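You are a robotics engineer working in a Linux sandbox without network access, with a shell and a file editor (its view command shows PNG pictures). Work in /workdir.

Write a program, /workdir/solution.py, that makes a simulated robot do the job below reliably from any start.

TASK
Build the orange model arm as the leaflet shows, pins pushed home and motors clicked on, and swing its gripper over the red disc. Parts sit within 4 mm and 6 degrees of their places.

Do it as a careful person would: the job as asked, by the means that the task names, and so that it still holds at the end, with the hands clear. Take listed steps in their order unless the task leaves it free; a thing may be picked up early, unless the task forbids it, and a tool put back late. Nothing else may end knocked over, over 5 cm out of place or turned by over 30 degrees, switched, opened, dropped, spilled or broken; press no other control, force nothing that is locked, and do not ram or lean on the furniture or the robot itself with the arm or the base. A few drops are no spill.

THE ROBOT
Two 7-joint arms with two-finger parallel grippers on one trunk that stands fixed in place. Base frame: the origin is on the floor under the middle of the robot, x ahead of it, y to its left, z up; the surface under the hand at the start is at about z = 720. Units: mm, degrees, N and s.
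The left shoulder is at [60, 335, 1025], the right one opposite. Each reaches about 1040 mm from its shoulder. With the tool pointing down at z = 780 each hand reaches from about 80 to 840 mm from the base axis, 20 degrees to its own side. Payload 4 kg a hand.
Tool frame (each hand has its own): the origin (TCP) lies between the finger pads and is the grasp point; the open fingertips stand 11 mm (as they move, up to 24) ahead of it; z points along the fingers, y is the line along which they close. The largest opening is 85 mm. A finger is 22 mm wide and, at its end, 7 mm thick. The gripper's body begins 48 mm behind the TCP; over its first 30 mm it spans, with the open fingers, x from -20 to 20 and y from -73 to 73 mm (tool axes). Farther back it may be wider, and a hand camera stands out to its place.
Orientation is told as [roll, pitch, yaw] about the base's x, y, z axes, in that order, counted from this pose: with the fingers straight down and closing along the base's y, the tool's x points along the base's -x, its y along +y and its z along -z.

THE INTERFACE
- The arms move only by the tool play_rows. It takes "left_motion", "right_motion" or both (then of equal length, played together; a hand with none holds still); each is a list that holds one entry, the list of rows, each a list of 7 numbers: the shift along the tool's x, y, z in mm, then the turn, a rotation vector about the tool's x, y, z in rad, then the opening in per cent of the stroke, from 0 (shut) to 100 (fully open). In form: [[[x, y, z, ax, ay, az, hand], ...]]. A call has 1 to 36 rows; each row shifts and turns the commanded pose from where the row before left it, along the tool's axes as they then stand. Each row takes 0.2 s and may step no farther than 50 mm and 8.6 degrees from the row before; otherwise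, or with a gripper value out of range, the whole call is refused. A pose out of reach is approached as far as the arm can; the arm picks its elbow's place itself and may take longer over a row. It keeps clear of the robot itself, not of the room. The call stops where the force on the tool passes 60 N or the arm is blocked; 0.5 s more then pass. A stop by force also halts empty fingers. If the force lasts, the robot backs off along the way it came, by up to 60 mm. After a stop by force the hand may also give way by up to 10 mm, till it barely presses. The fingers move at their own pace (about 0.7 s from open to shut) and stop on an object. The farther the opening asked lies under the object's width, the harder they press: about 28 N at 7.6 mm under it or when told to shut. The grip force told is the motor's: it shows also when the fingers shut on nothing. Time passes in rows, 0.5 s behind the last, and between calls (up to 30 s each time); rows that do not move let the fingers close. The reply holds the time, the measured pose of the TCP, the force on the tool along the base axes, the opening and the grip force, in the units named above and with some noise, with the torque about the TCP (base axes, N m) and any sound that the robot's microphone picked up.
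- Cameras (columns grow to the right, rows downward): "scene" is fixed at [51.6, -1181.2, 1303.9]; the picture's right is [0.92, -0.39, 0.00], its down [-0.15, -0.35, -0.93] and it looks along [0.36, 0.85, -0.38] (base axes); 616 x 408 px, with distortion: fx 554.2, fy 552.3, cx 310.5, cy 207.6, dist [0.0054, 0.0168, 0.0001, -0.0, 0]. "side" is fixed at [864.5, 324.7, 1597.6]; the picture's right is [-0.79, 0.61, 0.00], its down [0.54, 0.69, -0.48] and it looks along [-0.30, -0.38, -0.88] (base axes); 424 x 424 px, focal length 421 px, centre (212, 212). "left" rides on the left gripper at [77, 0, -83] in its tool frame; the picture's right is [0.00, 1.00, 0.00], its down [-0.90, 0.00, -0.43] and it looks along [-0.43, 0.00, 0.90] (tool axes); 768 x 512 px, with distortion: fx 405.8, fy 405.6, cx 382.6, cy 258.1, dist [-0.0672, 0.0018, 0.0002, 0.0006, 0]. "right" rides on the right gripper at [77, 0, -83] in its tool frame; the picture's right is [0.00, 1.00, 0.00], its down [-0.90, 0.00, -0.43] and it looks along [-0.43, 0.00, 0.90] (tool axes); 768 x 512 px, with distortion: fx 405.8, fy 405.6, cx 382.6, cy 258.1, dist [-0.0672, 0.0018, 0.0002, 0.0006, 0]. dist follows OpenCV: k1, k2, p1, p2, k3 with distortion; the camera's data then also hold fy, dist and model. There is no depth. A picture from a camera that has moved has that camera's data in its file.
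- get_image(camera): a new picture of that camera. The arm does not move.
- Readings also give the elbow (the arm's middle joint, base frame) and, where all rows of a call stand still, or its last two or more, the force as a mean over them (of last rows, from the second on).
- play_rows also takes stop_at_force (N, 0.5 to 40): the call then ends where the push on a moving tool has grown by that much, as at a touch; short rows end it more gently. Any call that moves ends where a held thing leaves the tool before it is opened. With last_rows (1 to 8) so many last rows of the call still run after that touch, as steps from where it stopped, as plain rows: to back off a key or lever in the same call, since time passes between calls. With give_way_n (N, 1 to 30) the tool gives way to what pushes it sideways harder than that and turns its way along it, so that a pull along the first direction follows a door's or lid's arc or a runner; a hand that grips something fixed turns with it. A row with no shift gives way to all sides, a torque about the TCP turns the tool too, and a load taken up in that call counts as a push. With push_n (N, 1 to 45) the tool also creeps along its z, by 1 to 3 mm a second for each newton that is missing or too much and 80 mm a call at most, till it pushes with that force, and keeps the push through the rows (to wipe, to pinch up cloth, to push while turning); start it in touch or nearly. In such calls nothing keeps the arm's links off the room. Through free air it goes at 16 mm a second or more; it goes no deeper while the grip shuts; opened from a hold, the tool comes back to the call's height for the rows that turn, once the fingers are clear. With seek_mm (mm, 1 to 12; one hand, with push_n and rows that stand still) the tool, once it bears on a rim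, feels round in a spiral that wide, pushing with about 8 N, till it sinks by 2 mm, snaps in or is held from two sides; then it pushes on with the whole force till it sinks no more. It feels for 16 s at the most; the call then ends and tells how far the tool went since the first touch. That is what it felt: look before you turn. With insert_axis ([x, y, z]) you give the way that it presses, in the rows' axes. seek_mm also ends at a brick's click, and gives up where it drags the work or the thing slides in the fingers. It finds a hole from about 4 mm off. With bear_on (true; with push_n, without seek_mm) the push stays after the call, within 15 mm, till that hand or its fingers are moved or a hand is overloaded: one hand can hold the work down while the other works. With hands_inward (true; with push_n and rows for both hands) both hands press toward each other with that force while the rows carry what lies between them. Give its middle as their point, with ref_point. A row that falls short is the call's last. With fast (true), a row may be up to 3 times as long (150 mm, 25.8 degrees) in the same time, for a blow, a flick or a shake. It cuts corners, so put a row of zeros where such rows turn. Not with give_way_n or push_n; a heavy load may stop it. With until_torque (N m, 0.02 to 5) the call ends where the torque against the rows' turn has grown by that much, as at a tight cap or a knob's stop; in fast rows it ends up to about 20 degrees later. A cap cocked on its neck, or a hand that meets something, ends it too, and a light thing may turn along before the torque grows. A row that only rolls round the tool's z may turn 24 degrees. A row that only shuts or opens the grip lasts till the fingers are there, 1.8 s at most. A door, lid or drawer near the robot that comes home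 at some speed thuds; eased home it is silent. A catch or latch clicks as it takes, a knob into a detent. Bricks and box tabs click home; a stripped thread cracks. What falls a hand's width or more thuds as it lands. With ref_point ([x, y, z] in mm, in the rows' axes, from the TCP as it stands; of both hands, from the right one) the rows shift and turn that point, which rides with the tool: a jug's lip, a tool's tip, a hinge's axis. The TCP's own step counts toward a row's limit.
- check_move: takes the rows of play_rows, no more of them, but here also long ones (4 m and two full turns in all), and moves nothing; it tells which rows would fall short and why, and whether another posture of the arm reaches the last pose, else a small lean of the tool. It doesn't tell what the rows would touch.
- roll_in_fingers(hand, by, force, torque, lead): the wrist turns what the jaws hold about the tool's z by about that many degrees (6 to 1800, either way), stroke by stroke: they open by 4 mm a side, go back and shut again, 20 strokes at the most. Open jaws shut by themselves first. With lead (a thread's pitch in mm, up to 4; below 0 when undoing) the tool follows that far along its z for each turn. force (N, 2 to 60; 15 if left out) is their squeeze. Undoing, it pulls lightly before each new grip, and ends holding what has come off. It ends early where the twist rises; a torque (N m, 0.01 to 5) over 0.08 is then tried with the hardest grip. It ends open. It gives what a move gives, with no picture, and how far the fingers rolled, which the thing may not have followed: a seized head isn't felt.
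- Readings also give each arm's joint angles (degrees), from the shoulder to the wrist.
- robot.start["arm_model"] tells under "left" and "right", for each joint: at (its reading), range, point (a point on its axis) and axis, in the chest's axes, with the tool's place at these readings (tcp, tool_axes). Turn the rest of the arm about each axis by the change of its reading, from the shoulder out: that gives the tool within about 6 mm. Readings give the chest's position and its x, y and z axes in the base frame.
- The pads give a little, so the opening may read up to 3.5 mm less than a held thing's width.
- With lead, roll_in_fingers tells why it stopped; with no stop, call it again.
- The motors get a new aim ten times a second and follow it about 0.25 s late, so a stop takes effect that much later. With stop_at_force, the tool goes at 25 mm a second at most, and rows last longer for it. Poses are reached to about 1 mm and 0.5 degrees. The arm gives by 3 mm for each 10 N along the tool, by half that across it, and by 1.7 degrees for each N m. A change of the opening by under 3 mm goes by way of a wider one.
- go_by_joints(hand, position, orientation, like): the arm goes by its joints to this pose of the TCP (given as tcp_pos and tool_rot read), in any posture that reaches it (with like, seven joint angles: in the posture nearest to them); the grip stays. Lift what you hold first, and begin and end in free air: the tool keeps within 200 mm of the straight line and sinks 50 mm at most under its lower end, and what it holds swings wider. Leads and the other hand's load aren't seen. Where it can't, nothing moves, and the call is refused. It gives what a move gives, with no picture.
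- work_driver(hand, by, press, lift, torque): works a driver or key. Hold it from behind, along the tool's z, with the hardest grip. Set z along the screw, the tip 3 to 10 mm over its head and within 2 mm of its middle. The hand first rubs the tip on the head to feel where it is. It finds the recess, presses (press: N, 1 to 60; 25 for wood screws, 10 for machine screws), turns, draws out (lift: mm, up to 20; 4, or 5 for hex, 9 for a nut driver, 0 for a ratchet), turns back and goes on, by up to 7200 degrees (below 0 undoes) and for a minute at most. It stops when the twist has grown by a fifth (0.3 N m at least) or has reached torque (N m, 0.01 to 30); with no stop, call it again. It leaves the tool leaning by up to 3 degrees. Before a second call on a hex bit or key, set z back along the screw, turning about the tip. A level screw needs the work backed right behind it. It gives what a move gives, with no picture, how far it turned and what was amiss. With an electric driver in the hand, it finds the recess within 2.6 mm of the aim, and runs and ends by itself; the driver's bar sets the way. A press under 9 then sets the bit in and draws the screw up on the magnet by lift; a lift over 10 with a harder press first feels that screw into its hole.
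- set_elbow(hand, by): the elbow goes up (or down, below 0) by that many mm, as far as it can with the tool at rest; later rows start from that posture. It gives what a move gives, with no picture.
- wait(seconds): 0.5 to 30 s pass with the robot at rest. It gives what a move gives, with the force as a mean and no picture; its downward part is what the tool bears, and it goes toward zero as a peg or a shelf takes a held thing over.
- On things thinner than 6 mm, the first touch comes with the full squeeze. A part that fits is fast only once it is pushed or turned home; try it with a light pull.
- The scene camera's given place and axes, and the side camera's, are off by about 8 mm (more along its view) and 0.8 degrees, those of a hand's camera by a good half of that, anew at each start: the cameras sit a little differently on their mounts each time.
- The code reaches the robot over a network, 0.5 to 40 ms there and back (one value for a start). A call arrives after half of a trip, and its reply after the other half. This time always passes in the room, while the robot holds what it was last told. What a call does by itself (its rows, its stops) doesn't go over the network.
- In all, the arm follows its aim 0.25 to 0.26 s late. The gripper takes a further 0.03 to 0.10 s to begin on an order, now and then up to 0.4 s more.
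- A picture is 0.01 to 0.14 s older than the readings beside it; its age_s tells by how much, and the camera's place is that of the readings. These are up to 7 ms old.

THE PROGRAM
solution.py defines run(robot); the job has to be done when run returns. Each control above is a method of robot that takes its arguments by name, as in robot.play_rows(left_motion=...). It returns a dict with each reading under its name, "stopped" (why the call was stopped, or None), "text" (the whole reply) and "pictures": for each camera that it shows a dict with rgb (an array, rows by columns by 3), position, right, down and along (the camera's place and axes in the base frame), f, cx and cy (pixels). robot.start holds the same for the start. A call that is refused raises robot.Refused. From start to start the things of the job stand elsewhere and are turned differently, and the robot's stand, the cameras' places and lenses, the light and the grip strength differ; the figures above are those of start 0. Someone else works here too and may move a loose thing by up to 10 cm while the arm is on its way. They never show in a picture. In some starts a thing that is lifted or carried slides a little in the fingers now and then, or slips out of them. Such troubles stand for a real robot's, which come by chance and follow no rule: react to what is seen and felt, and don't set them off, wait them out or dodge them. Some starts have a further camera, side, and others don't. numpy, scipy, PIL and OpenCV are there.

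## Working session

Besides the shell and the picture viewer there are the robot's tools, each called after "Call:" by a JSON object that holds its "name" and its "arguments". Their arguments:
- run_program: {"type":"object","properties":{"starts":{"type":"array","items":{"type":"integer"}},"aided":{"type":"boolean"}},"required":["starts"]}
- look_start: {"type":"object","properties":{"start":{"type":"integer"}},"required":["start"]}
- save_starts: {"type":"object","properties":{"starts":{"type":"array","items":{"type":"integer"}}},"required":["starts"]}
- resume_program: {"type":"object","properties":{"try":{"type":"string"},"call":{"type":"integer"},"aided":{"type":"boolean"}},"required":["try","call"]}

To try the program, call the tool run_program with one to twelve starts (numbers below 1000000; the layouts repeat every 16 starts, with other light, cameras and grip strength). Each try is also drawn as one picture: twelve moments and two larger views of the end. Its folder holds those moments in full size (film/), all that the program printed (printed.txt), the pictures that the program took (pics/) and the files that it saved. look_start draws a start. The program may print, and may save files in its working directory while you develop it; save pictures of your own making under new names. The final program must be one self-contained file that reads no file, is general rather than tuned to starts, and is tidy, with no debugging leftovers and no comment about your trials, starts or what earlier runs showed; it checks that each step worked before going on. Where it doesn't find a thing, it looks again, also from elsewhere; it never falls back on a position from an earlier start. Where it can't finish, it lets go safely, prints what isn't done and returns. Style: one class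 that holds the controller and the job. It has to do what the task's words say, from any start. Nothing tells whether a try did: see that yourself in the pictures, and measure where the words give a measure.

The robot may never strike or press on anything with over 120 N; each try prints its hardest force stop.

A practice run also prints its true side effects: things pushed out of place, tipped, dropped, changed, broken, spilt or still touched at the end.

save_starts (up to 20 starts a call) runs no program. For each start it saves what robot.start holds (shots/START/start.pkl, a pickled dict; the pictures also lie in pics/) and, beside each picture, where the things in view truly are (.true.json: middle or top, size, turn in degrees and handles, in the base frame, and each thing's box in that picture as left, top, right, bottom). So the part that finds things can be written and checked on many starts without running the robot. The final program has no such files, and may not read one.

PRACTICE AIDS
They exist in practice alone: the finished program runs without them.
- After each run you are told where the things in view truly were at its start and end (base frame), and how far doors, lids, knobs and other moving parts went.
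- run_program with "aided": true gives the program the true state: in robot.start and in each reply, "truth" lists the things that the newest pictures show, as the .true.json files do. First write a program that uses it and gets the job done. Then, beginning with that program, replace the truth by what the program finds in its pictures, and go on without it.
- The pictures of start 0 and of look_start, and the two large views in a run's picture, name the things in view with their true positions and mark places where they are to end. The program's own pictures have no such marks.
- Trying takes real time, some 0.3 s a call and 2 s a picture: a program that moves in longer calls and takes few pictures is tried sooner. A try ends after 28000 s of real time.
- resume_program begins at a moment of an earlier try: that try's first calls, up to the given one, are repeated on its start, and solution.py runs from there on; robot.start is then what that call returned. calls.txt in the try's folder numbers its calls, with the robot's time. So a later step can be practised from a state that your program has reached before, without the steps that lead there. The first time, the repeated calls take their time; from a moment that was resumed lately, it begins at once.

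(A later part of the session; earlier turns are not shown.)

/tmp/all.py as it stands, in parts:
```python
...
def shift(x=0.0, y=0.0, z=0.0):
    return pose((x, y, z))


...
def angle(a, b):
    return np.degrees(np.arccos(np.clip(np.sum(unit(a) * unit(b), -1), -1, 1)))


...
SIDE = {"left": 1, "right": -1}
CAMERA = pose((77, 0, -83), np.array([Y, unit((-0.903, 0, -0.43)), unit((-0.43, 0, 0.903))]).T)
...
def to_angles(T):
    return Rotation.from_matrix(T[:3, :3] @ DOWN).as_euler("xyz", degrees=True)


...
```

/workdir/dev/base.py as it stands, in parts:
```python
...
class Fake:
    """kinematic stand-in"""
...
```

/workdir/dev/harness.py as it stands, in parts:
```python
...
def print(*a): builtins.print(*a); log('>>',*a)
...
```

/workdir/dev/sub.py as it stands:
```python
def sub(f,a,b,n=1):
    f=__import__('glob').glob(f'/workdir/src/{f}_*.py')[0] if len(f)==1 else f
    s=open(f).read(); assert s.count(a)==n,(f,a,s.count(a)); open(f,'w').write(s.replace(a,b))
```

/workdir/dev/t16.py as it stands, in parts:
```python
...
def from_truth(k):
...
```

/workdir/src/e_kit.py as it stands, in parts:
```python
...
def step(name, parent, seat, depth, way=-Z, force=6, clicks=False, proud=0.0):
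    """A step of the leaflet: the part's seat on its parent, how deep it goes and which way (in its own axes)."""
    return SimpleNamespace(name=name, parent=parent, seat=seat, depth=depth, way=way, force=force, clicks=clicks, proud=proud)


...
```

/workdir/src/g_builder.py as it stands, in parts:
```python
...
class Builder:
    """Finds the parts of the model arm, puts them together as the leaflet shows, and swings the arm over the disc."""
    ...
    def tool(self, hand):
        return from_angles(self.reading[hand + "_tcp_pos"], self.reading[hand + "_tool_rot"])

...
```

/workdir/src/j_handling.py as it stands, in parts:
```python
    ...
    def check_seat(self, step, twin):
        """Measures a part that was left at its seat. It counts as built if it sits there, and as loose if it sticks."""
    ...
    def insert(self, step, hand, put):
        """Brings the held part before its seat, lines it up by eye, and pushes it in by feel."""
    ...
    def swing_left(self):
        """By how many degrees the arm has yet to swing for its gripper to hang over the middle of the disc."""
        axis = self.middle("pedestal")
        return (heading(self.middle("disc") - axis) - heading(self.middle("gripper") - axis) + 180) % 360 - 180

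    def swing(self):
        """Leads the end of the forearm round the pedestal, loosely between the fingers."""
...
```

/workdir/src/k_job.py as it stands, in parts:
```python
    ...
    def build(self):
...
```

```bash
cd /workdir && python3 - <<'E'
import sys; sys.path.insert(0,'dev')
from sub import sub
sub('j','def check_seat(self, step, twin):','def check_seat(self, step):')
sub('j','shift(*(-out * step.way)) @ twin','shift(*(-out * step.way))')
sub('j','self.check_seat(step, put.twin)','self.check_seat(step)')
E
cat > dev/dry.py <<'E'
# kinematic dry run of the whole job with perfect vision
__name__='x'
exec(open('dev/t16.py').read())
import traceback
_pr=Fake.play_rows
def play_rows(s,**kw):
    L=_pr(s,**kw); L['text']='heard: snap' if kw.get('stop_at_force') else ''; L['stopped']=None
    for h in SIDE:
        if h+'_motion' in kw and L[h+'_grip_width']<1: L[h+'_grip_width']=s.obj[h]
    s.t=getattr(s,'t',0)+0.7+0.2*len(next(v for k,v in kw.items() if 'motion' in k)[0])
    return L
Fake.play_rows=play_rows
Builder.look=lambda b,h: b.recent.append(SimpleNamespace(hand=h,tool=b.tool(h),camera=b.tool(h)@CAMERA)) or b.recent[-1]
Builder.refine=lambda b,n,v,T,*a,**k: SimpleNamespace(pose=T,score=0.9,share=1.0)
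Builder.check_around=lambda *a:None
_cl=Builder.clasp
def clasp(b,h,n,T,g): b.robot.obj[h]=g.width; return _cl(b,h,n,T,g)
Builder.clasp=clasp
_sq=Builder.squeeze
def squeeze(b,s): b.robot.obj=dict.fromkeys(SIDE,47.6); return _sq(b,s)
Builder.squeeze=squeeze
ev=[]
def note(n,f):
    g=getattr(Builder,n)
    def w(b,*a,**k):
        r=g(b,*a,**k); s=f(b,a,r)
        if s: ev.append(s)
        return r
    setattr(Builder,n,w)
def tl(T): return round(angle(T[:3,2],-Z))
note('travel',lambda b,a,r: not r and f'TRAVEL-FAIL({a[0]},{a[1][:3,3].round()},{to_angles(a[1]).round()},{len(a)})')
note('take',lambda b,a,r: f'\n   {a[1]} {a[0][0]}{tl(a[2].pose)}/{a[2].cost:.1f}')
note('pass_over',lambda b,a,r: f'pass{r}')
note('lay_down',lambda b,a,r: 'laid')
note('insert',lambda b,a,r: f'-> {a[1][0]}{tl(a[2].pose)}/{a[2].cost:.1f}')
note('approach',lambda b,a,r: r and f'+{a[0]} {r[0][0]}{tl(r[1].pose)}/{r[1].cost:.1f}')
if __name__=='x':
  for k in map(int,sys.argv[1:]):
    b=from_truth(k); b.robot.obj=dict.fromkeys(SIDE,0); t=time.time(); ev.clear()
    try: b.build(); b.swing(); ev.append(f'left {b.swing_left():.1f}')
    except Stuck as e: ev.append('STUCK '+str(e))
    except Exception: ev.append(traceback.format_exc())
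    out=' '.join(ev).split('\n   ')
    print('layout',k,b.places['plate'][:2,3],f'calls {b.robot.n} sim {b.robot.t:.0f} cpu {time.time()-t:.0f}:',' | '.join(out),flush=True)
E
(timeout 570 python3 -u dev/dry.py 0 1 2 3 4 5 6 7 > /tmp/d1.txt 2>&1 &  timeout 570 python3 -u dev/dry.py 15 14 13 12 11 10 9 8 > /tmp/d2.txt 2>&1; wait); cat /tmp/d1.txt /tmp/d2.txt
```

```text
layout 0 [575.  10.] calls 191 sim 381 cpu 46:  | pedestal l0/0.5 -> l0/0.5  | post r0/0.3 -> r0/0.1  | turret l0/0.1 -> l0/0.6  | cradle r0/0.0 -> r0/0.1  | black motor l0/0.5 -> l0/0.9  | disc r0/0.0 -> r0/0.9  | lower arm r44/4.9 passTrue -> l0/0.5  | shoulder pin l40/4.4 -> l33/3.7 +shoulder pin r45/2.2  | forearm r0/0.0 -> r0/1.5  | blue motor r0/0.0 -> r0/1.0  | elbow pin l25/3.7 TRAVEL-FAIL(left,[ 470.  200. 1050.],[ 0.  0. 90.],3) TRAVEL-FAIL(left,[500.  56. 918.],[ -0.  -0. -25.],2) -> l0/2.2 TRAVEL-FAIL(left,[ 470.  200. 1050.],[ 0.  0. 90.],3) TRAVEL-FAIL(left,[500.  56. 918.],[ -0.  -0. -25.],2) -> l0/2.2 TRAVEL-FAIL(left,[ 470.  200. 1050.],[ 0.  0. 90.],3) TRAVEL-FAIL(left,[500.  56. 918.],[ -0.  -0. -25.],2) -> l0/2.2 TRAVEL-FAIL(left,[ 470.  200. 1050.],[ 0.  0. 90.],3) TRAVEL-FAIL(left,[500.  56. 918.],[ -0.  -0. -25.],2) -> l0/2.2 TRAVEL-FAIL(left,[ 470.  200. 1050.],[ 0.  0. 90.],3) TRAVEL-FAIL(left,[500.  56. 918.],[ -0.  -0. -25.],2) -> l0/2.2 TRAVEL-FAIL(left,[ 470.  200. 1050.],[ 0.  0. 90.],3) TRAVEL-FAIL(left,[500.  56. 918.],[ -0.  -0. -25.],2) -> l0/2.2 TRAVEL-FAIL(left,[ 470.  200. 1050.],[ 0.  0. 90.],3) TRAVEL-FAIL(left,[500.  56. 918.],[ -0.  -0. -25.],2) -> l0/2.2 TRAVEL-FAIL(left,[ 470.  200. 1050.],[ 0.  0. 90.],3) TRAVEL-FAIL(left,[500.  56. 918.],[ -0.  -0. -25.],2) -> l0/2.2 STUCK the elbow pin would not go on
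layout 1 [675. -40.] calls 107 sim 185 cpu 35:  | pedestal r0/0.5 -> r0/0.4  | post r0/0.0 -> r0/0.0  | turret l45/5.7 passTrue -> r30/1.4  | cradle r0/0.0 -> r0/0.0  | black motor r15/0.9 -> r15/2.2  | disc r0/0.0 -> r0/0.8 TRAVEL-FAIL(left,[827. 246. 797.],[  0.  45. 111.],3) TRAVEL-FAIL(left,[827. 246. 797.],[  0.  45. 111.],2)  | lower arm l45/7.5 TRAVEL-FAIL(left,[827. 246. 797.],[  0.  45. 111.],3) TRAVEL-FAIL(left,[827. 246. 797.],[  0.  45. 111.],2)  | lower arm l45/7.5 TRAVEL-FAIL(left,[827. 246. 797.],[  0.  45. 111.],3) TRAVEL-FAIL(left,[827. 246. 797.],[  0.  45. 111.],2)  | lower arm l45/7.5 TRAVEL-FAIL(left,[827. 246. 797.],[  0.  45. 111.],3) TRAVEL-FAIL(left,[827. 246. 797.],[  0.  45. 111.],2)  | lower arm l45/7.5 TRAVEL-FAIL(left,[827. 246. 797.],[  0.  45. 111.],3) TRAVEL-FAIL(left,[827. 246. 797.],[  0.  45. 111.],2)  | lower arm l45/7.5 TRAVEL-FAIL(left,[827. 246. 797.],[  0.  45. 111.],3) TRAVEL-FAIL(left,[827. 246. 797.],[  0.  45. 111.],2)  | lower arm l45/7.5 TRAVEL-FAIL(left,[827. 246. 797.],[  0.  45. 111.],3) TRAVEL-FAIL(left,[827. 246. 797.],[  0.  45. 111.],2)  | lower arm l45/7.5 TRAVEL-FAIL(left,[827. 246. 797.],[  0.  45. 111.],3) TRAVEL-FAIL(left,[827. 246. 797.],[  0.  45. 111.],2)  | lower arm l45/7.5 STUCK the lower arm would not go on
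layout 2 [575. -90.] calls 196 sim 373 cpu 58:  | pedestal r0/0.7 -> r0/0.2  | post r0/0.2 -> r0/0.0  | turret l0/0.1 -> l0/0.9  | cradle r0/0.0 -> r0/0.0  | black motor r0/0.4 -> r0/0.8  | disc r0/0.0 -> r0/0.8  | lower arm l1/0.3 passTrue -> r15/0.2  | shoulder pin l5/4.7 passTrue -> r21/2.3 +shoulder pin r45/2.2  | forearm r0/0.0 -> r0/1.2  | blue motor l15/0.3 -> l15/1.1  | elbow pin r25/4.4 TRAVEL-FAIL(right,[ 470. -200. 1050.],[  0.   0. -90.],3) TRAVEL-FAIL(right,[500. -44. 918.],[ -0.  -0. -25.],2) -> r0/2.1 TRAVEL-FAIL(right,[ 470. -200. 1050.],[  0.   0. -90.],3) TRAVEL-FAIL(right,[500. -44. 918.],[ -0.  -0. -25.],2) -> r0/2.1 TRAVEL-FAIL(right,[ 470. -200. 1050.],[  0.   0. -90.],3) TRAVEL-FAIL(right,[500. -44. 918.],[ -0.  -0. -25.],2) -> r0/2.1 TRAVEL-FAIL(right,[ 470. -200. 1050.],[  0.   0. -90.],3) TRAVEL-FAIL(right,[500. -44. 918.],[ -0.  -0. -25.],2) -> r0/2.1 TRAVEL-FAIL(right,[ 470. -200. 1050.],[  0.   0. -90.],3) TRAVEL-FAIL(right,[500. -44. 918.],[ -0.  -0. -25.],2) -> r0/2.1 TRAVEL-FAIL(right,[ 470. -200. 1050.],[  0.   0. -90.],3) TRAVEL-FAIL(right,[500. -44. 918.],[ -0.  -0. -25.],2) -> r0/2.1 TRAVEL-FAIL(right,[ 470. -200. 1050.],[  0.   0. -90.],3) TRAVEL-FAIL(right,[500. -44. 918.],[ -0.  -0. -25.],2) -> r0/2.1 TRAVEL-FAIL(right,[ 470. -200. 1050.],[  0.   0. -90.],3) TRAVEL-FAIL(right,[500. -44. 918.],[ -0.  -0. -25.],2) -> r0/2.1 STUCK the elbow pin would not go on
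layout 3 [575. 110.] calls 207 sim 424 cpu 49:  | pedestal l0/0.0 -> l0/0.1  | post r0/0.0 -> r0/0.4  | turret l0/0.1 -> l0/0.2  | cradle r0/0.0 -> r0/0.4  | black motor l0/0.0 -> l0/0.5  | disc r0/0.2 -> r0/1.3  | lower arm l1/0.6 passTrue -> r15/0.9  | gripper l0/0.0 laid  | shoulder pin l40/4.4 -> l21/3.4 +shoulder pin r45/2.3  | forearm l15/0.4 -> l15/0.6  | blue motor l0/1.2 -> l0/0.5  | elbow pin l25/3.6 TRAVEL-FAIL(left,[ 470.  200. 1050.],[ 0.  0. 90.],3) TRAVEL-FAIL(left,[500. 156. 918.],[  0.   0. 155.],2) -> l0/1.8 TRAVEL-FAIL(left,[ 470.  200. 1050.],[ 0.  0. 90.],3) TRAVEL-FAIL(left,[500. 156. 918.],[  0.   0. 155.],2) -> l0/1.8 TRAVEL-FAIL(left,[ 470.  200. 1050.],[ 0.  0. 90.],3) TRAVEL-FAIL(left,[500. 156. 918.],[  0.   0. 155.],2) -> l0/1.8 TRAVEL-FAIL(left,[ 470.  200. 1050.],[ 0.  0. 90.],3) TRAVEL-FAIL(left,[500. 156. 918.],[  0.   0. 155.],2) -> l0/1.8 TRAVEL-FAIL(left,[ 470.  200. 1050.],[ 0.  0. 90.],3) TRAVEL-FAIL(left,[500. 156. 918.],[  0.   0. 155.],2) -> l0/1.8 TRAVEL-FAIL(left,[ 470.  200. 1050.],[ 0.  0. 90.],3) TRAVEL-FAIL(left,[500. 156. 918.],[  0.   0. 155.],2) -> l0/1.8 TRAVEL-FAIL(left,[ 470.  200. 1050.],[ 0.  0. 90.],3) TRAVEL-FAIL(left,[500. 156. 918.],[  0.   0. 155.],2) -> l0/1.8 TRAVEL-FAIL(left,[ 470.  200. 1050.],[ 0.  0. 90.],3) TRAVEL-FAIL(left,[500. 156. 918.],[  0.   0. 155.],2) -> l0/1.8 STUCK the elbow pin would not go on
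layout 4 [575.  10.] calls 161 sim 324 cpu 34:  | pedestal l0/0.0 -> l0/0.5  | post r15/0.3 -> r15/0.2  | turret l0/0.1 -> l0/0.6  | cradle r0/0.0 -> r0/0.1  | black motor l0/0.4 -> l0/0.9  | disc r0/0.0 -> r0/0.9  | lower arm l1/4.2 passTrue -> r15/0.5  | shoulder pin l40/4.4 -> l33/3.7 +shoulder pin r45/2.2  | forearm r0/0.0 TRAVEL-FAIL(right,[ 470. -200. 1050.],[  0.   0. -90.],3) TRAVEL-FAIL(right,[579.  19. 971.],[   0.    0. -115.],2) -> r0/1.5 TRAVEL-FAIL(right,[ 470. -200. 1050.],[  0.   0. -90.],3) TRAVEL-FAIL(right,[579.  19. 971.],[   0.    0. -115.],2) -> r0/1.5 TRAVEL-FAIL(right,[ 470. -200. 1050.],[  0.   0. -90.],3) TRAVEL-FAIL(right,[579.  19. 971.],[   0.    0. -115.],2) -> r0/1.5 TRAVEL-FAIL(right,[ 470. -200. 1050.],[  0.   0. -90.],3) TRAVEL-FAIL(right,[579.  19. 971.],[   0.    0. -115.],2) -> r0/1.5 TRAVEL-FAIL(right,[ 470. -200. 1050.],[  0.   0. -90.],3) TRAVEL-FAIL(right,[579.  19. 971.],[   0.    0. -115.],2) -> r0/1.5 TRAVEL-FAIL(right,[ 470. -200. 1050.],[  0.   0. -90.],3) TRAVEL-FAIL(right,[579.  19. 971.],[   0.    0. -115.],2) -> r0/1.5 TRAVEL-FAIL(right,[ 470. -200. 1050.],[  0.   0. -90.],3) TRAVEL-FAIL(right,[579.  19. 971.],[   0.    0. -115.],2) -> r0/1.5 TRAVEL-FAIL(right,[ 470. -200. 1050.],[  0.   0. -90.],3) TRAVEL-FAIL(right,[579.  19. 971.],[   0.    0. -115.],2) -> r0/1.5 STUCK the forearm would not go on
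layout 5 [625.  10.] calls 192 sim 377 cpu 40:  | pedestal l0/0.1 -> l0/0.5  | post r0/0.2 -> r0/0.1  | turret l0/0.6 -> l0/0.6  | cradle r15/0.2 -> r15/0.2  | black motor l0/0.0 -> l0/0.9  | disc r0/0.0 -> r0/0.9  | lower arm l29/1.6 passTrue -> r15/0.5  | shoulder pin l40/4.4 -> l33/3.7 +shoulder pin r45/2.2  | forearm r15/0.2 -> r15/0.5  | blue motor r15/0.2 -> r15/0.8  | elbow pin l25/3.7 TRAVEL-FAIL(left,[ 470.  200. 1050.],[ 0.  0. 90.],3) TRAVEL-FAIL(left,[550.  56. 918.],[  0.   0. 155.],2) -> l0/2.2 TRAVEL-FAIL(left,[ 470.  200. 1050.],[ 0.  0. 90.],3) TRAVEL-FAIL(left,[550.  56. 918.],[  0.   0. 155.],2) -> l0/2.2 TRAVEL-FAIL(left,[ 470.  200. 1050.],[ 0.  0. 90.],3) TRAVEL-FAIL(left,[550.  56. 918.],[  0.   0. 155.],2) -> l0/2.2 TRAVEL-FAIL(left,[ 470.  200. 1050.],[ 0.  0. 90.],3) TRAVEL-FAIL(left,[550.  56. 918.],[  0.   0. 155.],2) -> l0/2.2 TRAVEL-FAIL(left,[ 470.  200. 1050.],[ 0.  0. 90.],3) TRAVEL-FAIL(left,[550.  56. 918.],[  0.   0. 155.],2) -> l0/2.2 TRAVEL-FAIL(left,[ 470.  200. 1050.],[ 0.  0. 90.],3) TRAVEL-FAIL(left,[550.  56. 918.],[  0.   0. 155.],2) -> l0/2.2 TRAVEL-FAIL(left,[ 470.  200. 1050.],[ 0.  0. 90.],3) TRAVEL-FAIL(left,[550.  56. 918.],[  0.   0. 155.],2) -> l0/2.2 TRAVEL-FAIL(left,[ 470.  200. 1050.],[ 0.  0. 90.],3) TRAVEL-FAIL(left,[550.  56. 918.],[  0.   0. 155.],2) -> l0/2.2 STUCK the elbow pin would not go on
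layout 6 [625.  60.] calls 160 sim 305 cpu 36:  | pedestal l15/0.2 -> l15/1.7  | post r15/0.4 -> r15/0.2  | turret l0/0.1 -> l0/0.4  | cradle r0/0.0 -> r0/0.2  | black motor l0/0.5 -> l0/0.7  | disc r0/0.0 -> r0/1.1  | lower arm l1/0.6 passTrue -> r15/0.7  | shoulder pin l40/4.4 -> l21/3.6 +shoulder pin r45/2.2  | forearm r15/0.9 TRAVEL-FAIL(right,[ 470. -200. 1050.],[  0.   0. -90.],3) TRAVEL-FAIL(right,[627.  65. 976.],[  0. -15.  65.],2) -> r15/0.7 TRAVEL-FAIL(right,[ 470. -200. 1050.],[  0.   0. -90.],3) TRAVEL-FAIL(right,[627.  65. 976.],[  0. -15.  65.],2) -> r15/0.7 TRAVEL-FAIL(right,[ 470. -200. 1050.],[  0.   0. -90.],3) TRAVEL-FAIL(right,[627.  65. 976.],[  0. -15.  65.],2) -> r15/0.7 TRAVEL-FAIL(right,[ 470. -200. 1050.],[  0.   0. -90.],3) TRAVEL-FAIL(right,[627.  65. 976.],[  0. -15.  65.],2) -> r15/0.7 TRAVEL-FAIL(right,[ 470. -200. 1050.],[  0.   0. -90.],3) TRAVEL-FAIL(right,[627.  65. 976.],[  0. -15.  65.],2) -> r15/0.7 TRAVEL-FAIL(right,[ 470. -200. 1050.],[  0.   0. -90.],3) TRAVEL-FAIL(right,[627.  65. 976.],[  0. -15.  65.],2) -> r15/0.7 TRAVEL-FAIL(right,[ 470. -200. 1050.],[  0.   0. -90.],3) TRAVEL-FAIL(right,[627.  65. 976.],[  0. -15.  65.],2) -> r15/0.7 TRAVEL-FAIL(right,[ 470. -200. 1050.],[  0.   0. -90.],3) TRAVEL-FAIL(right,[627.  65. 976.],[  0. -15.  65.],2) -> r15/0.7 STUCK the forearm would not go on
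layout 7 [575.  10.] calls 172 sim 338 cpu 61:  | pedestal l0/0.3 -> l0/0.5  | post r0/0.0 -> r0/0.1  | turret l0/0.1 -> l0/0.6  | cradle r0/0.0 -> r0/0.1  | black motor l15/0.4 -> l15/2.2  | disc r0/0.0 -> r0/0.9  | lower arm l14/0.2 passTrue -> r15/0.5  | shoulder pin l40/4.4 -> l33/3.7 +shoulder pin r45/2.2  | forearm r0/0.0 -> r0/1.5 TRAVEL-FAIL(left,[685.  38. 823.],[   0.   -0. -134.],3) TRAVEL-FAIL(left,[685.  38. 823.],[   0.   -0. -134.],2)  | blue motor l0/0.4 TRAVEL-FAIL(left,[685.  38. 823.],[   0.   -0. -134.],3) TRAVEL-FAIL(left,[685.  38. 823.],[   0.   -0. -134.],2)  | blue motor l0/0.4 TRAVEL-FAIL(left,[685.  38. 823.],[   0.   -0. -134.],3) TRAVEL-FAIL(left,[685.  38. 823.],[   0.   -0. -134.],2)  | blue motor l0/0.4 TRAVEL-FAIL(left,[685.  38. 823.],[   0.   -0. -134.],3) TRAVEL-FAIL(left,[685.  38. 823.],[   0.   -0. -134.],2)  | blue motor l0/0.4 TRAVEL-FAIL(left,[685.  38. 823.],[   0.   -0. -134.],3) TRAVEL-FAIL(left,[685.  38. 823.],[   0.   -0. -134.],2)  | blue motor l0/0.4 TRAVEL-FAIL(left,[685.  38. 823.],[   0.   -0. -134.],3) TRAVEL-FAIL(left,[685.  38. 823.],[   0.   -0. -134.],2)  | blue motor l0/0.4 TRAVEL-FAIL(left,[685.  38. 823.],[   0.   -0. -134.],3) TRAVEL-FAIL(left,[685.  38. 823.],[   0.   -0. -134.],2)  | blue motor l0/0.4 TRAVEL-FAIL(left,[685.  38. 823.],[   0.   -0. -134.],3) TRAVEL-FAIL(left,[685.  38. 823.],[   0.   -0. -134.],2)  | blue motor l0/0.4 STUCK the blue motor would not go on
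layout 15 [575. -40.] calls 187 sim 343 cpu 45:  | pedestal l15/0.2 -> l15/2.2  | post r0/0.0 -> r0/0.0  | turret l0/0.1 -> l0/0.8  | cradle r0/0.0 -> r0/0.0  | black motor r0/1.2 -> r0/1.0  | disc r0/0.0 -> r0/0.8  | lower arm l15/4.5 passTrue -> r15/0.3  | shoulder pin l40/4.4 -> l33/3.7 +shoulder pin r45/2.2  | forearm r0/0.0 -> r0/1.4  | blue motor l0/0.0 -> l0/1.0  | elbow pin l25/3.8 TRAVEL-FAIL(left,[ 470.  200. 1050.],[ 0.  0. 90.],3) TRAVEL-FAIL(left,[500.   6. 918.],[ -0.  -0. -25.],2) -> l0/2.4 TRAVEL-FAIL(left,[ 470.  200. 1050.],[ 0.  0. 90.],3) TRAVEL-FAIL(left,[500.   6. 918.],[ -0.  -0. -25.],2) -> l0/2.4 TRAVEL-FAIL(left,[ 470.  200. 1050.],[ 0.  0. 90.],3) TRAVEL-FAIL(left,[500.   6. 918.],[ -0.  -0. -25.],2) -> l0/2.4 TRAVEL-FAIL(left,[ 470.  200. 1050.],[ 0.  0. 90.],3) TRAVEL-FAIL(left,[500.   6. 918.],[ -0.  -0. -25.],2) -> l0/2.4 TRAVEL-FAIL(left,[ 470.  200. 1050.],[ 0.  0. 90.],3) TRAVEL-FAIL(left,[500.   6. 918.],[ -0.  -0. -25.],2) -> l0/2.4 TRAVEL-FAIL(left,[ 470.  200. 1050.],[ 0.  0. 90.],3) TRAVEL-FAIL(left,[500.   6. 918.],[ -0.  -0. -25.],2) -> l0/2.4 TRAVEL-FAIL(left,[ 470.  200. 1050.],[ 0.  0. 90.],3) TRAVEL-FAIL(left,[500.   6. 918.],[ -0.  -0. -25.],2) -> l0/2.4 TRAVEL-FAIL(left,[ 470.  200. 1050.],[ 0.  0. 90.],3) TRAVEL-FAIL(left,[500.   6. 918.],[ -0.  -0. -25.],2) -> l0/2.4 STUCK the elbow pin would not go on
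layout 14 [625.  60.] calls 162 sim 328 cpu 29:  | pedestal l0/0.2 -> l0/0.3  | post r0/0.0 -> r0/0.2  | turret l0/0.1 -> l0/0.4  | cradle r0/0.0 -> r0/0.2  | black motor l0/0.0 -> l0/0.7  | disc r0/0.0 -> r0/1.1  | lower arm l16/0.2 passTrue -> r15/0.7  | shoulder pin l40/4.4 -> l21/3.6 +shoulder pin r45/2.2  | forearm r0/2.7 TRAVEL-FAIL(right,[ 470. -200. 1050.],[  0.   0. -90.],3) TRAVEL-FAIL(right,[614.  37. 971.],[   0.    0. -115.],2) -> r0/1.6 TRAVEL-FAIL(right,[ 470. -200. 1050.],[  0.   0. -90.],3) TRAVEL-FAIL(right,[614.  37. 971.],[   0.    0. -115.],2) -> r0/1.6 TRAVEL-FAIL(right,[ 470. -200. 1050.],[  0.   0. -90.],3) TRAVEL-FAIL(right,[614.  37. 971.],[   0.    0. -115.],2) -> r0/1.6 TRAVEL-FAIL(right,[ 470. -200. 1050.],[  0.   0. -90.],3) TRAVEL-FAIL(right,[614.  37. 971.],[   0.    0. -115.],2) -> r0/1.6 TRAVEL-FAIL(right,[ 470. -200. 1050.],[  0.   0. -90.],3) TRAVEL-FAIL(right,[614.  37. 971.],[   0.    0. -115.],2) -> r0/1.6 TRAVEL-FAIL(right,[ 470. -200. 1050.],[  0.   0. -90.],3) TRAVEL-FAIL(right,[614.  37. 971.],[   0.    0. -115.],2) -> r0/1.6 TRAVEL-FAIL(right,[ 470. -200. 1050.],[  0.   0. -90.],3) TRAVEL-FAIL(right,[614.  37. 971.],[   0.    0. -115.],2) -> r0/1.6 TRAVEL-FAIL(right,[ 470. -200. 1050.],[  0.   0. -90.],3) TRAVEL-FAIL(right,[614.  37. 971.],[   0.    0. -115.],2) -> r0/1.6 STUCK the forearm would not go on
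layout 13 [625.  10.] calls 190 sim 377 cpu 44:  | pedestal l0/0.0 -> l0/0.5  | post r0/0.7 -> r0/0.1  | turret l30/1.4 -> l30/2.5  | cradle r0/0.0 -> r0/0.1  | black motor r15/0.2 -> r15/2.3  | disc r0/0.0 -> r0/0.9  | lower arm l0/3.1 passTrue -> r15/0.5  | shoulder pin l40/4.4 -> l33/3.7 +shoulder pin r45/2.2  | forearm r15/0.2 -> r15/0.5  | blue motor r15/0.2 -> r15/0.8  | elbow pin l25/3.7 TRAVEL-FAIL(left,[ 470.  200. 1050.],[ 0.  0. 90.],3) TRAVEL-FAIL(left,[550.  56. 918.],[  0.   0. 155.],2) -> l0/2.2 TRAVEL-FAIL(left,[ 470.  200. 1050.],[ 0.  0. 90.],3) TRAVEL-FAIL(left,[550.  56. 918.],[  0.   0. 155.],2) -> l0/2.2 TRAVEL-FAIL(left,[ 470.  200. 1050.],[ 0.  0. 90.],3) TRAVEL-FAIL(left,[550.  56. 918.],[  0.   0. 155.],2) -> l0/2.2 TRAVEL-FAIL(left,[ 470.  200. 1050.],[ 0.  0. 90.],3) TRAVEL-FAIL(left,[550.  56. 918.],[  0.   0. 155.],2) -> l0/2.2 TRAVEL-FAIL(left,[ 470.  200. 1050.],[ 0.  0. 90.],3) TRAVEL-FAIL(left,[550.  56. 918.],[  0.   0. 155.],2) -> l0/2.2 TRAVEL-FAIL(left,[ 470.  200. 1050.],[ 0.  0. 90.],3) TRAVEL-FAIL(left,[550.  56. 918.],[  0.   0. 155.],2) -> l0/2.2 TRAVEL-FAIL(left,[ 470.  200. 1050.],[ 0.  0. 90.],3) TRAVEL-FAIL(left,[550.  56. 918.],[  0.   0. 155.],2) -> l0/2.2 TRAVEL-FAIL(left,[ 470.  200. 1050.],[ 0.  0. 90.],3) TRAVEL-FAIL(left,[550.  56. 918.],[  0.   0. 155.],2) -> l0/2.2 STUCK the elbow pin would not go on
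layout 12 [625.  10.] calls 155 sim 282 cpu 33:  | pedestal r0/0.4 -> r0/0.6  | post r15/0.2 -> r15/0.2  | turret l0/0.1 -> l0/0.6  | cradle r0/0.0 -> r0/0.1  | black motor r0/0.3 -> r0/1.2  | disc r0/0.0 -> r0/0.9  | lower arm r31/1.7 passTrue -> l15/0.4  | shoulder pin l40/4.4 -> l33/3.7 +shoulder pin r45/2.2  | forearm r15/0.2 TRAVEL-FAIL(right,[ 470. -200. 1050.],[  0.   0. -90.],3) TRAVEL-FAIL(right,[627.  15. 976.],[  -0.   15. -115.],2) -> r15/0.5 TRAVEL-FAIL(right,[ 470. -200. 1050.],[  0.   0. -90.],3) TRAVEL-FAIL(right,[627.  15. 976.],[  -0.   15. -115.],2) -> r15/0.5 TRAVEL-FAIL(right,[ 470. -200. 1050.],[  0.   0. -90.],3) TRAVEL-FAIL(right,[627.  15. 976.],[  -0.   15. -115.],2) -> r15/0.5 TRAVEL-FAIL(right,[ 470. -200. 1050.],[  0.   0. -90.],3) TRAVEL-FAIL(right,[627.  15. 976.],[  -0.   15. -115.],2) -> r15/0.5 TRAVEL-FAIL(right,[ 470. -200. 1050.],[  0.   0. -90.],3) TRAVEL-FAIL(right,[627.  15. 976.],[  -0.   15. -115.],2) -> r15/0.5 TRAVEL-FAIL(right,[ 470. -200. 1050.],[  0.   0. -90.],3) TRAVEL-FAIL(right,[627.  15. 976.],[  -0.   15. -115.],2) -> r15/0.5 TRAVEL-FAIL(right,[ 470. -200. 1050.],[  0.   0. -90.],3) TRAVEL-FAIL(right,[627.  15. 976.],[  -0.   15. -115.],2) -> r15/0.5 TRAVEL-FAIL(right,[ 470. -200. 1050.],[  0.   0. -90.],3) TRAVEL-FAIL(right,[627.  15. 976.],[  -0.   15. -115.],2) -> r15/0.5 STUCK the forearm would not go on
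layout 11 [625.  10.] calls 205 sim 408 cpu 45:  | pedestal l0/0.0 -> l0/0.5  | post r0/0.0 -> r0/0.1  | turret l0/0.1 -> l0/0.6  | cradle r0/0.0 -> r0/0.1  | black motor l0/0.0 -> l0/0.9  | disc r0/0.0 -> r0/0.9  | lower arm l1/1.6 passTrue -> r15/0.5  | shoulder pin l40/4.4 -> l33/3.7 +shoulder pin r45/2.2  | forearm r16/0.3 laid  | forearm r15/0.2 -> r15/0.5  | blue motor r15/0.2 -> r15/0.8  | elbow pin l25/3.7 TRAVEL-FAIL(left,[ 470.  200. 1050.],[ 0.  0. 90.],3) TRAVEL-FAIL(left,[550.  56. 918.],[  0.   0. 155.],2) -> l0/2.2 TRAVEL-FAIL(left,[ 470.  200. 1050.],[ 0.  0. 90.],3) TRAVEL-FAIL(left,[550.  56. 918.],[  0.   0. 155.],2) -> l0/2.2 TRAVEL-FAIL(left,[ 470.  200. 1050.],[ 0.  0. 90.],3) TRAVEL-FAIL(left,[550.  56. 918.],[  0.   0. 155.],2) -> l0/2.2 TRAVEL-FAIL(left,[ 470.  200. 1050.],[ 0.  0. 90.],3) TRAVEL-FAIL(left,[550.  56. 918.],[  0.   0. 155.],2) -> l0/2.2 TRAVEL-FAIL(left,[ 470.  200. 1050.],[ 0.  0. 90.],3) TRAVEL-FAIL(left,[550.  56. 918.],[  0.   0. 155.],2) -> l0/2.2 TRAVEL-FAIL(left,[ 470.  200. 1050.],[ 0.  0. 90.],3) TRAVEL-FAIL(left,[550.  56. 918.],[  0.   0. 155.],2) -> l0/2.2 TRAVEL-FAIL(left,[ 470.  200. 1050.],[ 0.  0. 90.],3) TRAVEL-FAIL(left,[550.  56. 918.],[  0.   0. 155.],2) -> l0/2.2 TRAVEL-FAIL(left,[ 470.  200. 1050.],[ 0.  0. 90.],3) TRAVEL-FAIL(left,[550.  56. 918.],[  0.   0. 155.],2) -> l0/2.2 STUCK the elbow pin would not go on
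layout 10 [575. -90.] calls 186 sim 350 cpu 59:  | pedestal l0/0.2 -> l0/0.9  | post r15/0.3 -> r15/0.2  | turret l0/0.1 -> l0/0.9  | cradle r0/0.0 -> r0/0.0  | black motor r0/0.7 -> r0/0.8  | disc r0/0.0 -> r0/0.8  | lower arm l1/0.9 passTrue -> r15/0.2  | shoulder pin l40/4.5 -> l33/3.9 +shoulder pin r45/2.2  | forearm r0/0.0 -> r0/1.2  | blue motor r0/0.0 -> r0/0.6  | elbow pin r25/4.4 TRAVEL-FAIL(right,[ 470. -200. 1050.],[  0.   0. -90.],3) TRAVEL-FAIL(right,[500. -44. 918.],[ -0.  -0. -25.],2) -> r0/2.1 TRAVEL-FAIL(right,[ 470. -200. 1050.],[  0.   0. -90.],3) TRAVEL-FAIL(right,[500. -44. 918.],[ -0.  -0. -25.],2) -> r0/2.1 TRAVEL-FAIL(right,[ 470. -200. 1050.],[  0.   0. -90.],3) TRAVEL-FAIL(right,[500. -44. 918.],[ -0.  -0. -25.],2) -> r0/2.1 TRAVEL-FAIL(right,[ 470. -200. 1050.],[  0.   0. -90.],3) TRAVEL-FAIL(right,[500. -44. 918.],[ -0.  -0. -25.],2) -> r0/2.1 TRAVEL-FAIL(right,[ 470. -200. 1050.],[  0.   0. -90.],3) TRAVEL-FAIL(right,[500. -44. 918.],[ -0.  -0. -25.],2) -> r0/2.1 TRAVEL-FAIL(right,[ 470. -200. 1050.],[  0.   0. -90.],3) TRAVEL-FAIL(right,[500. -44. 918.],[ -0.  -0. -25.],2) -> r0/2.1 TRAVEL-FAIL(right,[ 470. -200. 1050.],[  0.   0. -90.],3) TRAVEL-FAIL(right,[500. -44. 918.],[ -0.  -0. -25.],2) -> r0/2.1 TRAVEL-FAIL(right,[ 470. -200. 1050.],[  0.   0. -90.],3) TRAVEL-FAIL(right,[500. -44. 918.],[ -0.  -0. -25.],2) -> r0/2.1 STUCK the elbow pin would not go on
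layout 9 [575.  10.] calls 99 sim 191 cpu 59:  | pedestal l0/0.0 -> l0/0.5  | post r0/0.0 -> r0/0.1  | turret l0/0.1 -> l0/0.6  | cradle r15/0.2 -> r15/0.2  | black motor r0/0.4 -> r0/1.2  | disc r0/0.0 -> r0/0.9 TRAVEL-FAIL(left,[681.  47. 820.],[  0.   1. 150.],3) TRAVEL-FAIL(left,[681.  47. 820.],[  0.   1. 150.],2)  | lower arm l1/0.6 TRAVEL-FAIL(left,[681.  47. 820.],[  0.   1. 150.],3) TRAVEL-FAIL(left,[681.  47. 820.],[  0.   1. 150.],2)  | lower arm l1/0.6 TRAVEL-FAIL(left,[681.  47. 820.],[  0.   1. 150.],3) TRAVEL-FAIL(left,[681.  47. 820.],[  0.   1. 150.],2)  | lower arm l1/0.6 TRAVEL-FAIL(left,[681.  47. 820.],[  0.   1. 150.],3) TRAVEL-FAIL(left,[681.  47. 820.],[  0.   1. 150.],2)  | lower arm l1/0.6 TRAVEL-FAIL(left,[681.  47. 820.],[  0.   1. 150.],3) TRAVEL-FAIL(left,[681.  47. 820.],[  0.   1. 150.],2)  | lower arm l1/0.6 TRAVEL-FAIL(left,[681.  47. 820.],[  0.   1. 150.],3) TRAVEL-FAIL(left,[681.  47. 820.],[  0.   1. 150.],2)  | lower arm l1/0.6 TRAVEL-FAIL(left,[681.  47. 820.],[  0.   1. 150.],3) TRAVEL-FAIL(left,[681.  47. 820.],[  0.   1. 150.],2)  | lower arm l1/0.6 TRAVEL-FAIL(left,[681.  47. 820.],[  0.   1. 150.],3) TRAVEL-FAIL(left,[681.  47. 820.],[  0.   1. 150.],2)  | lower arm l1/0.6 STUCK the lower arm would not go on
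layout 8 [575. -40.] calls 186 sim 350 cpu 49:  | pedestal l0/0.1 -> l0/0.7  | post r0/0.0 -> r0/0.0  | turret l0/0.1 -> l0/0.8  | cradle r0/0.0 -> r0/0.0  | black motor r0/0.3 -> r0/1.0  | disc r0/0.0 -> r0/0.8  | lower arm l1/0.8 passTrue -> r15/0.3  | shoulder pin l40/4.4 -> l33/3.7 +shoulder pin r45/2.2  | forearm r0/0.0 -> r0/0.2  | blue motor r0/0.0 -> r0/0.8  | elbow pin l25/3.8 TRAVEL-FAIL(left,[ 470.  200. 1050.],[ 0.  0. 90.],3) TRAVEL-FAIL(left,[500.   6. 918.],[ -0.  -0. -25.],2) -> l0/2.4 TRAVEL-FAIL(left,[ 470.  200. 1050.],[ 0.  0. 90.],3) TRAVEL-FAIL(left,[500.   6. 918.],[ -0.  -0. -25.],2) -> l0/2.4 TRAVEL-FAIL(left,[ 470.  200. 1050.],[ 0.  0. 90.],3) TRAVEL-FAIL(left,[500.   6. 918.],[ -0.  -0. -25.],2) -> l0/2.4 TRAVEL-FAIL(left,[ 470.  200. 1050.],[ 0.  0. 90.],3) TRAVEL-FAIL(left,[500.   6. 918.],[ -0.  -0. -25.],2) -> l0/2.4 TRAVEL-FAIL(left,[ 470.  200. 1050.],[ 0.  0. 90.],3) TRAVEL-FAIL(left,[500.   6. 918.],[ -0.  -0. -25.],2) -> l0/2.4 TRAVEL-FAIL(left,[ 470.  200. 1050.],[ 0.  0. 90.],3) TRAVEL-FAIL(left,[500.   6. 918.],[ -0.  -0. -25.],2) -> l0/2.4 TRAVEL-FAIL(left,[ 470.  200. 1050.],[ 0.  0. 90.],3) TRAVEL-FAIL(left,[500.   6. 918.],[ -0.  -0. -25.],2) -> l0/2.4 TRAVEL-FAIL(left,[ 470.  200. 1050.],[ 0.  0. 90.],3) TRAVEL-FAIL(left,[500.   6. 918.],[ -0.  -0. -25.],2) -> l0/2.4 STUCK the elbow pin would not go on
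```

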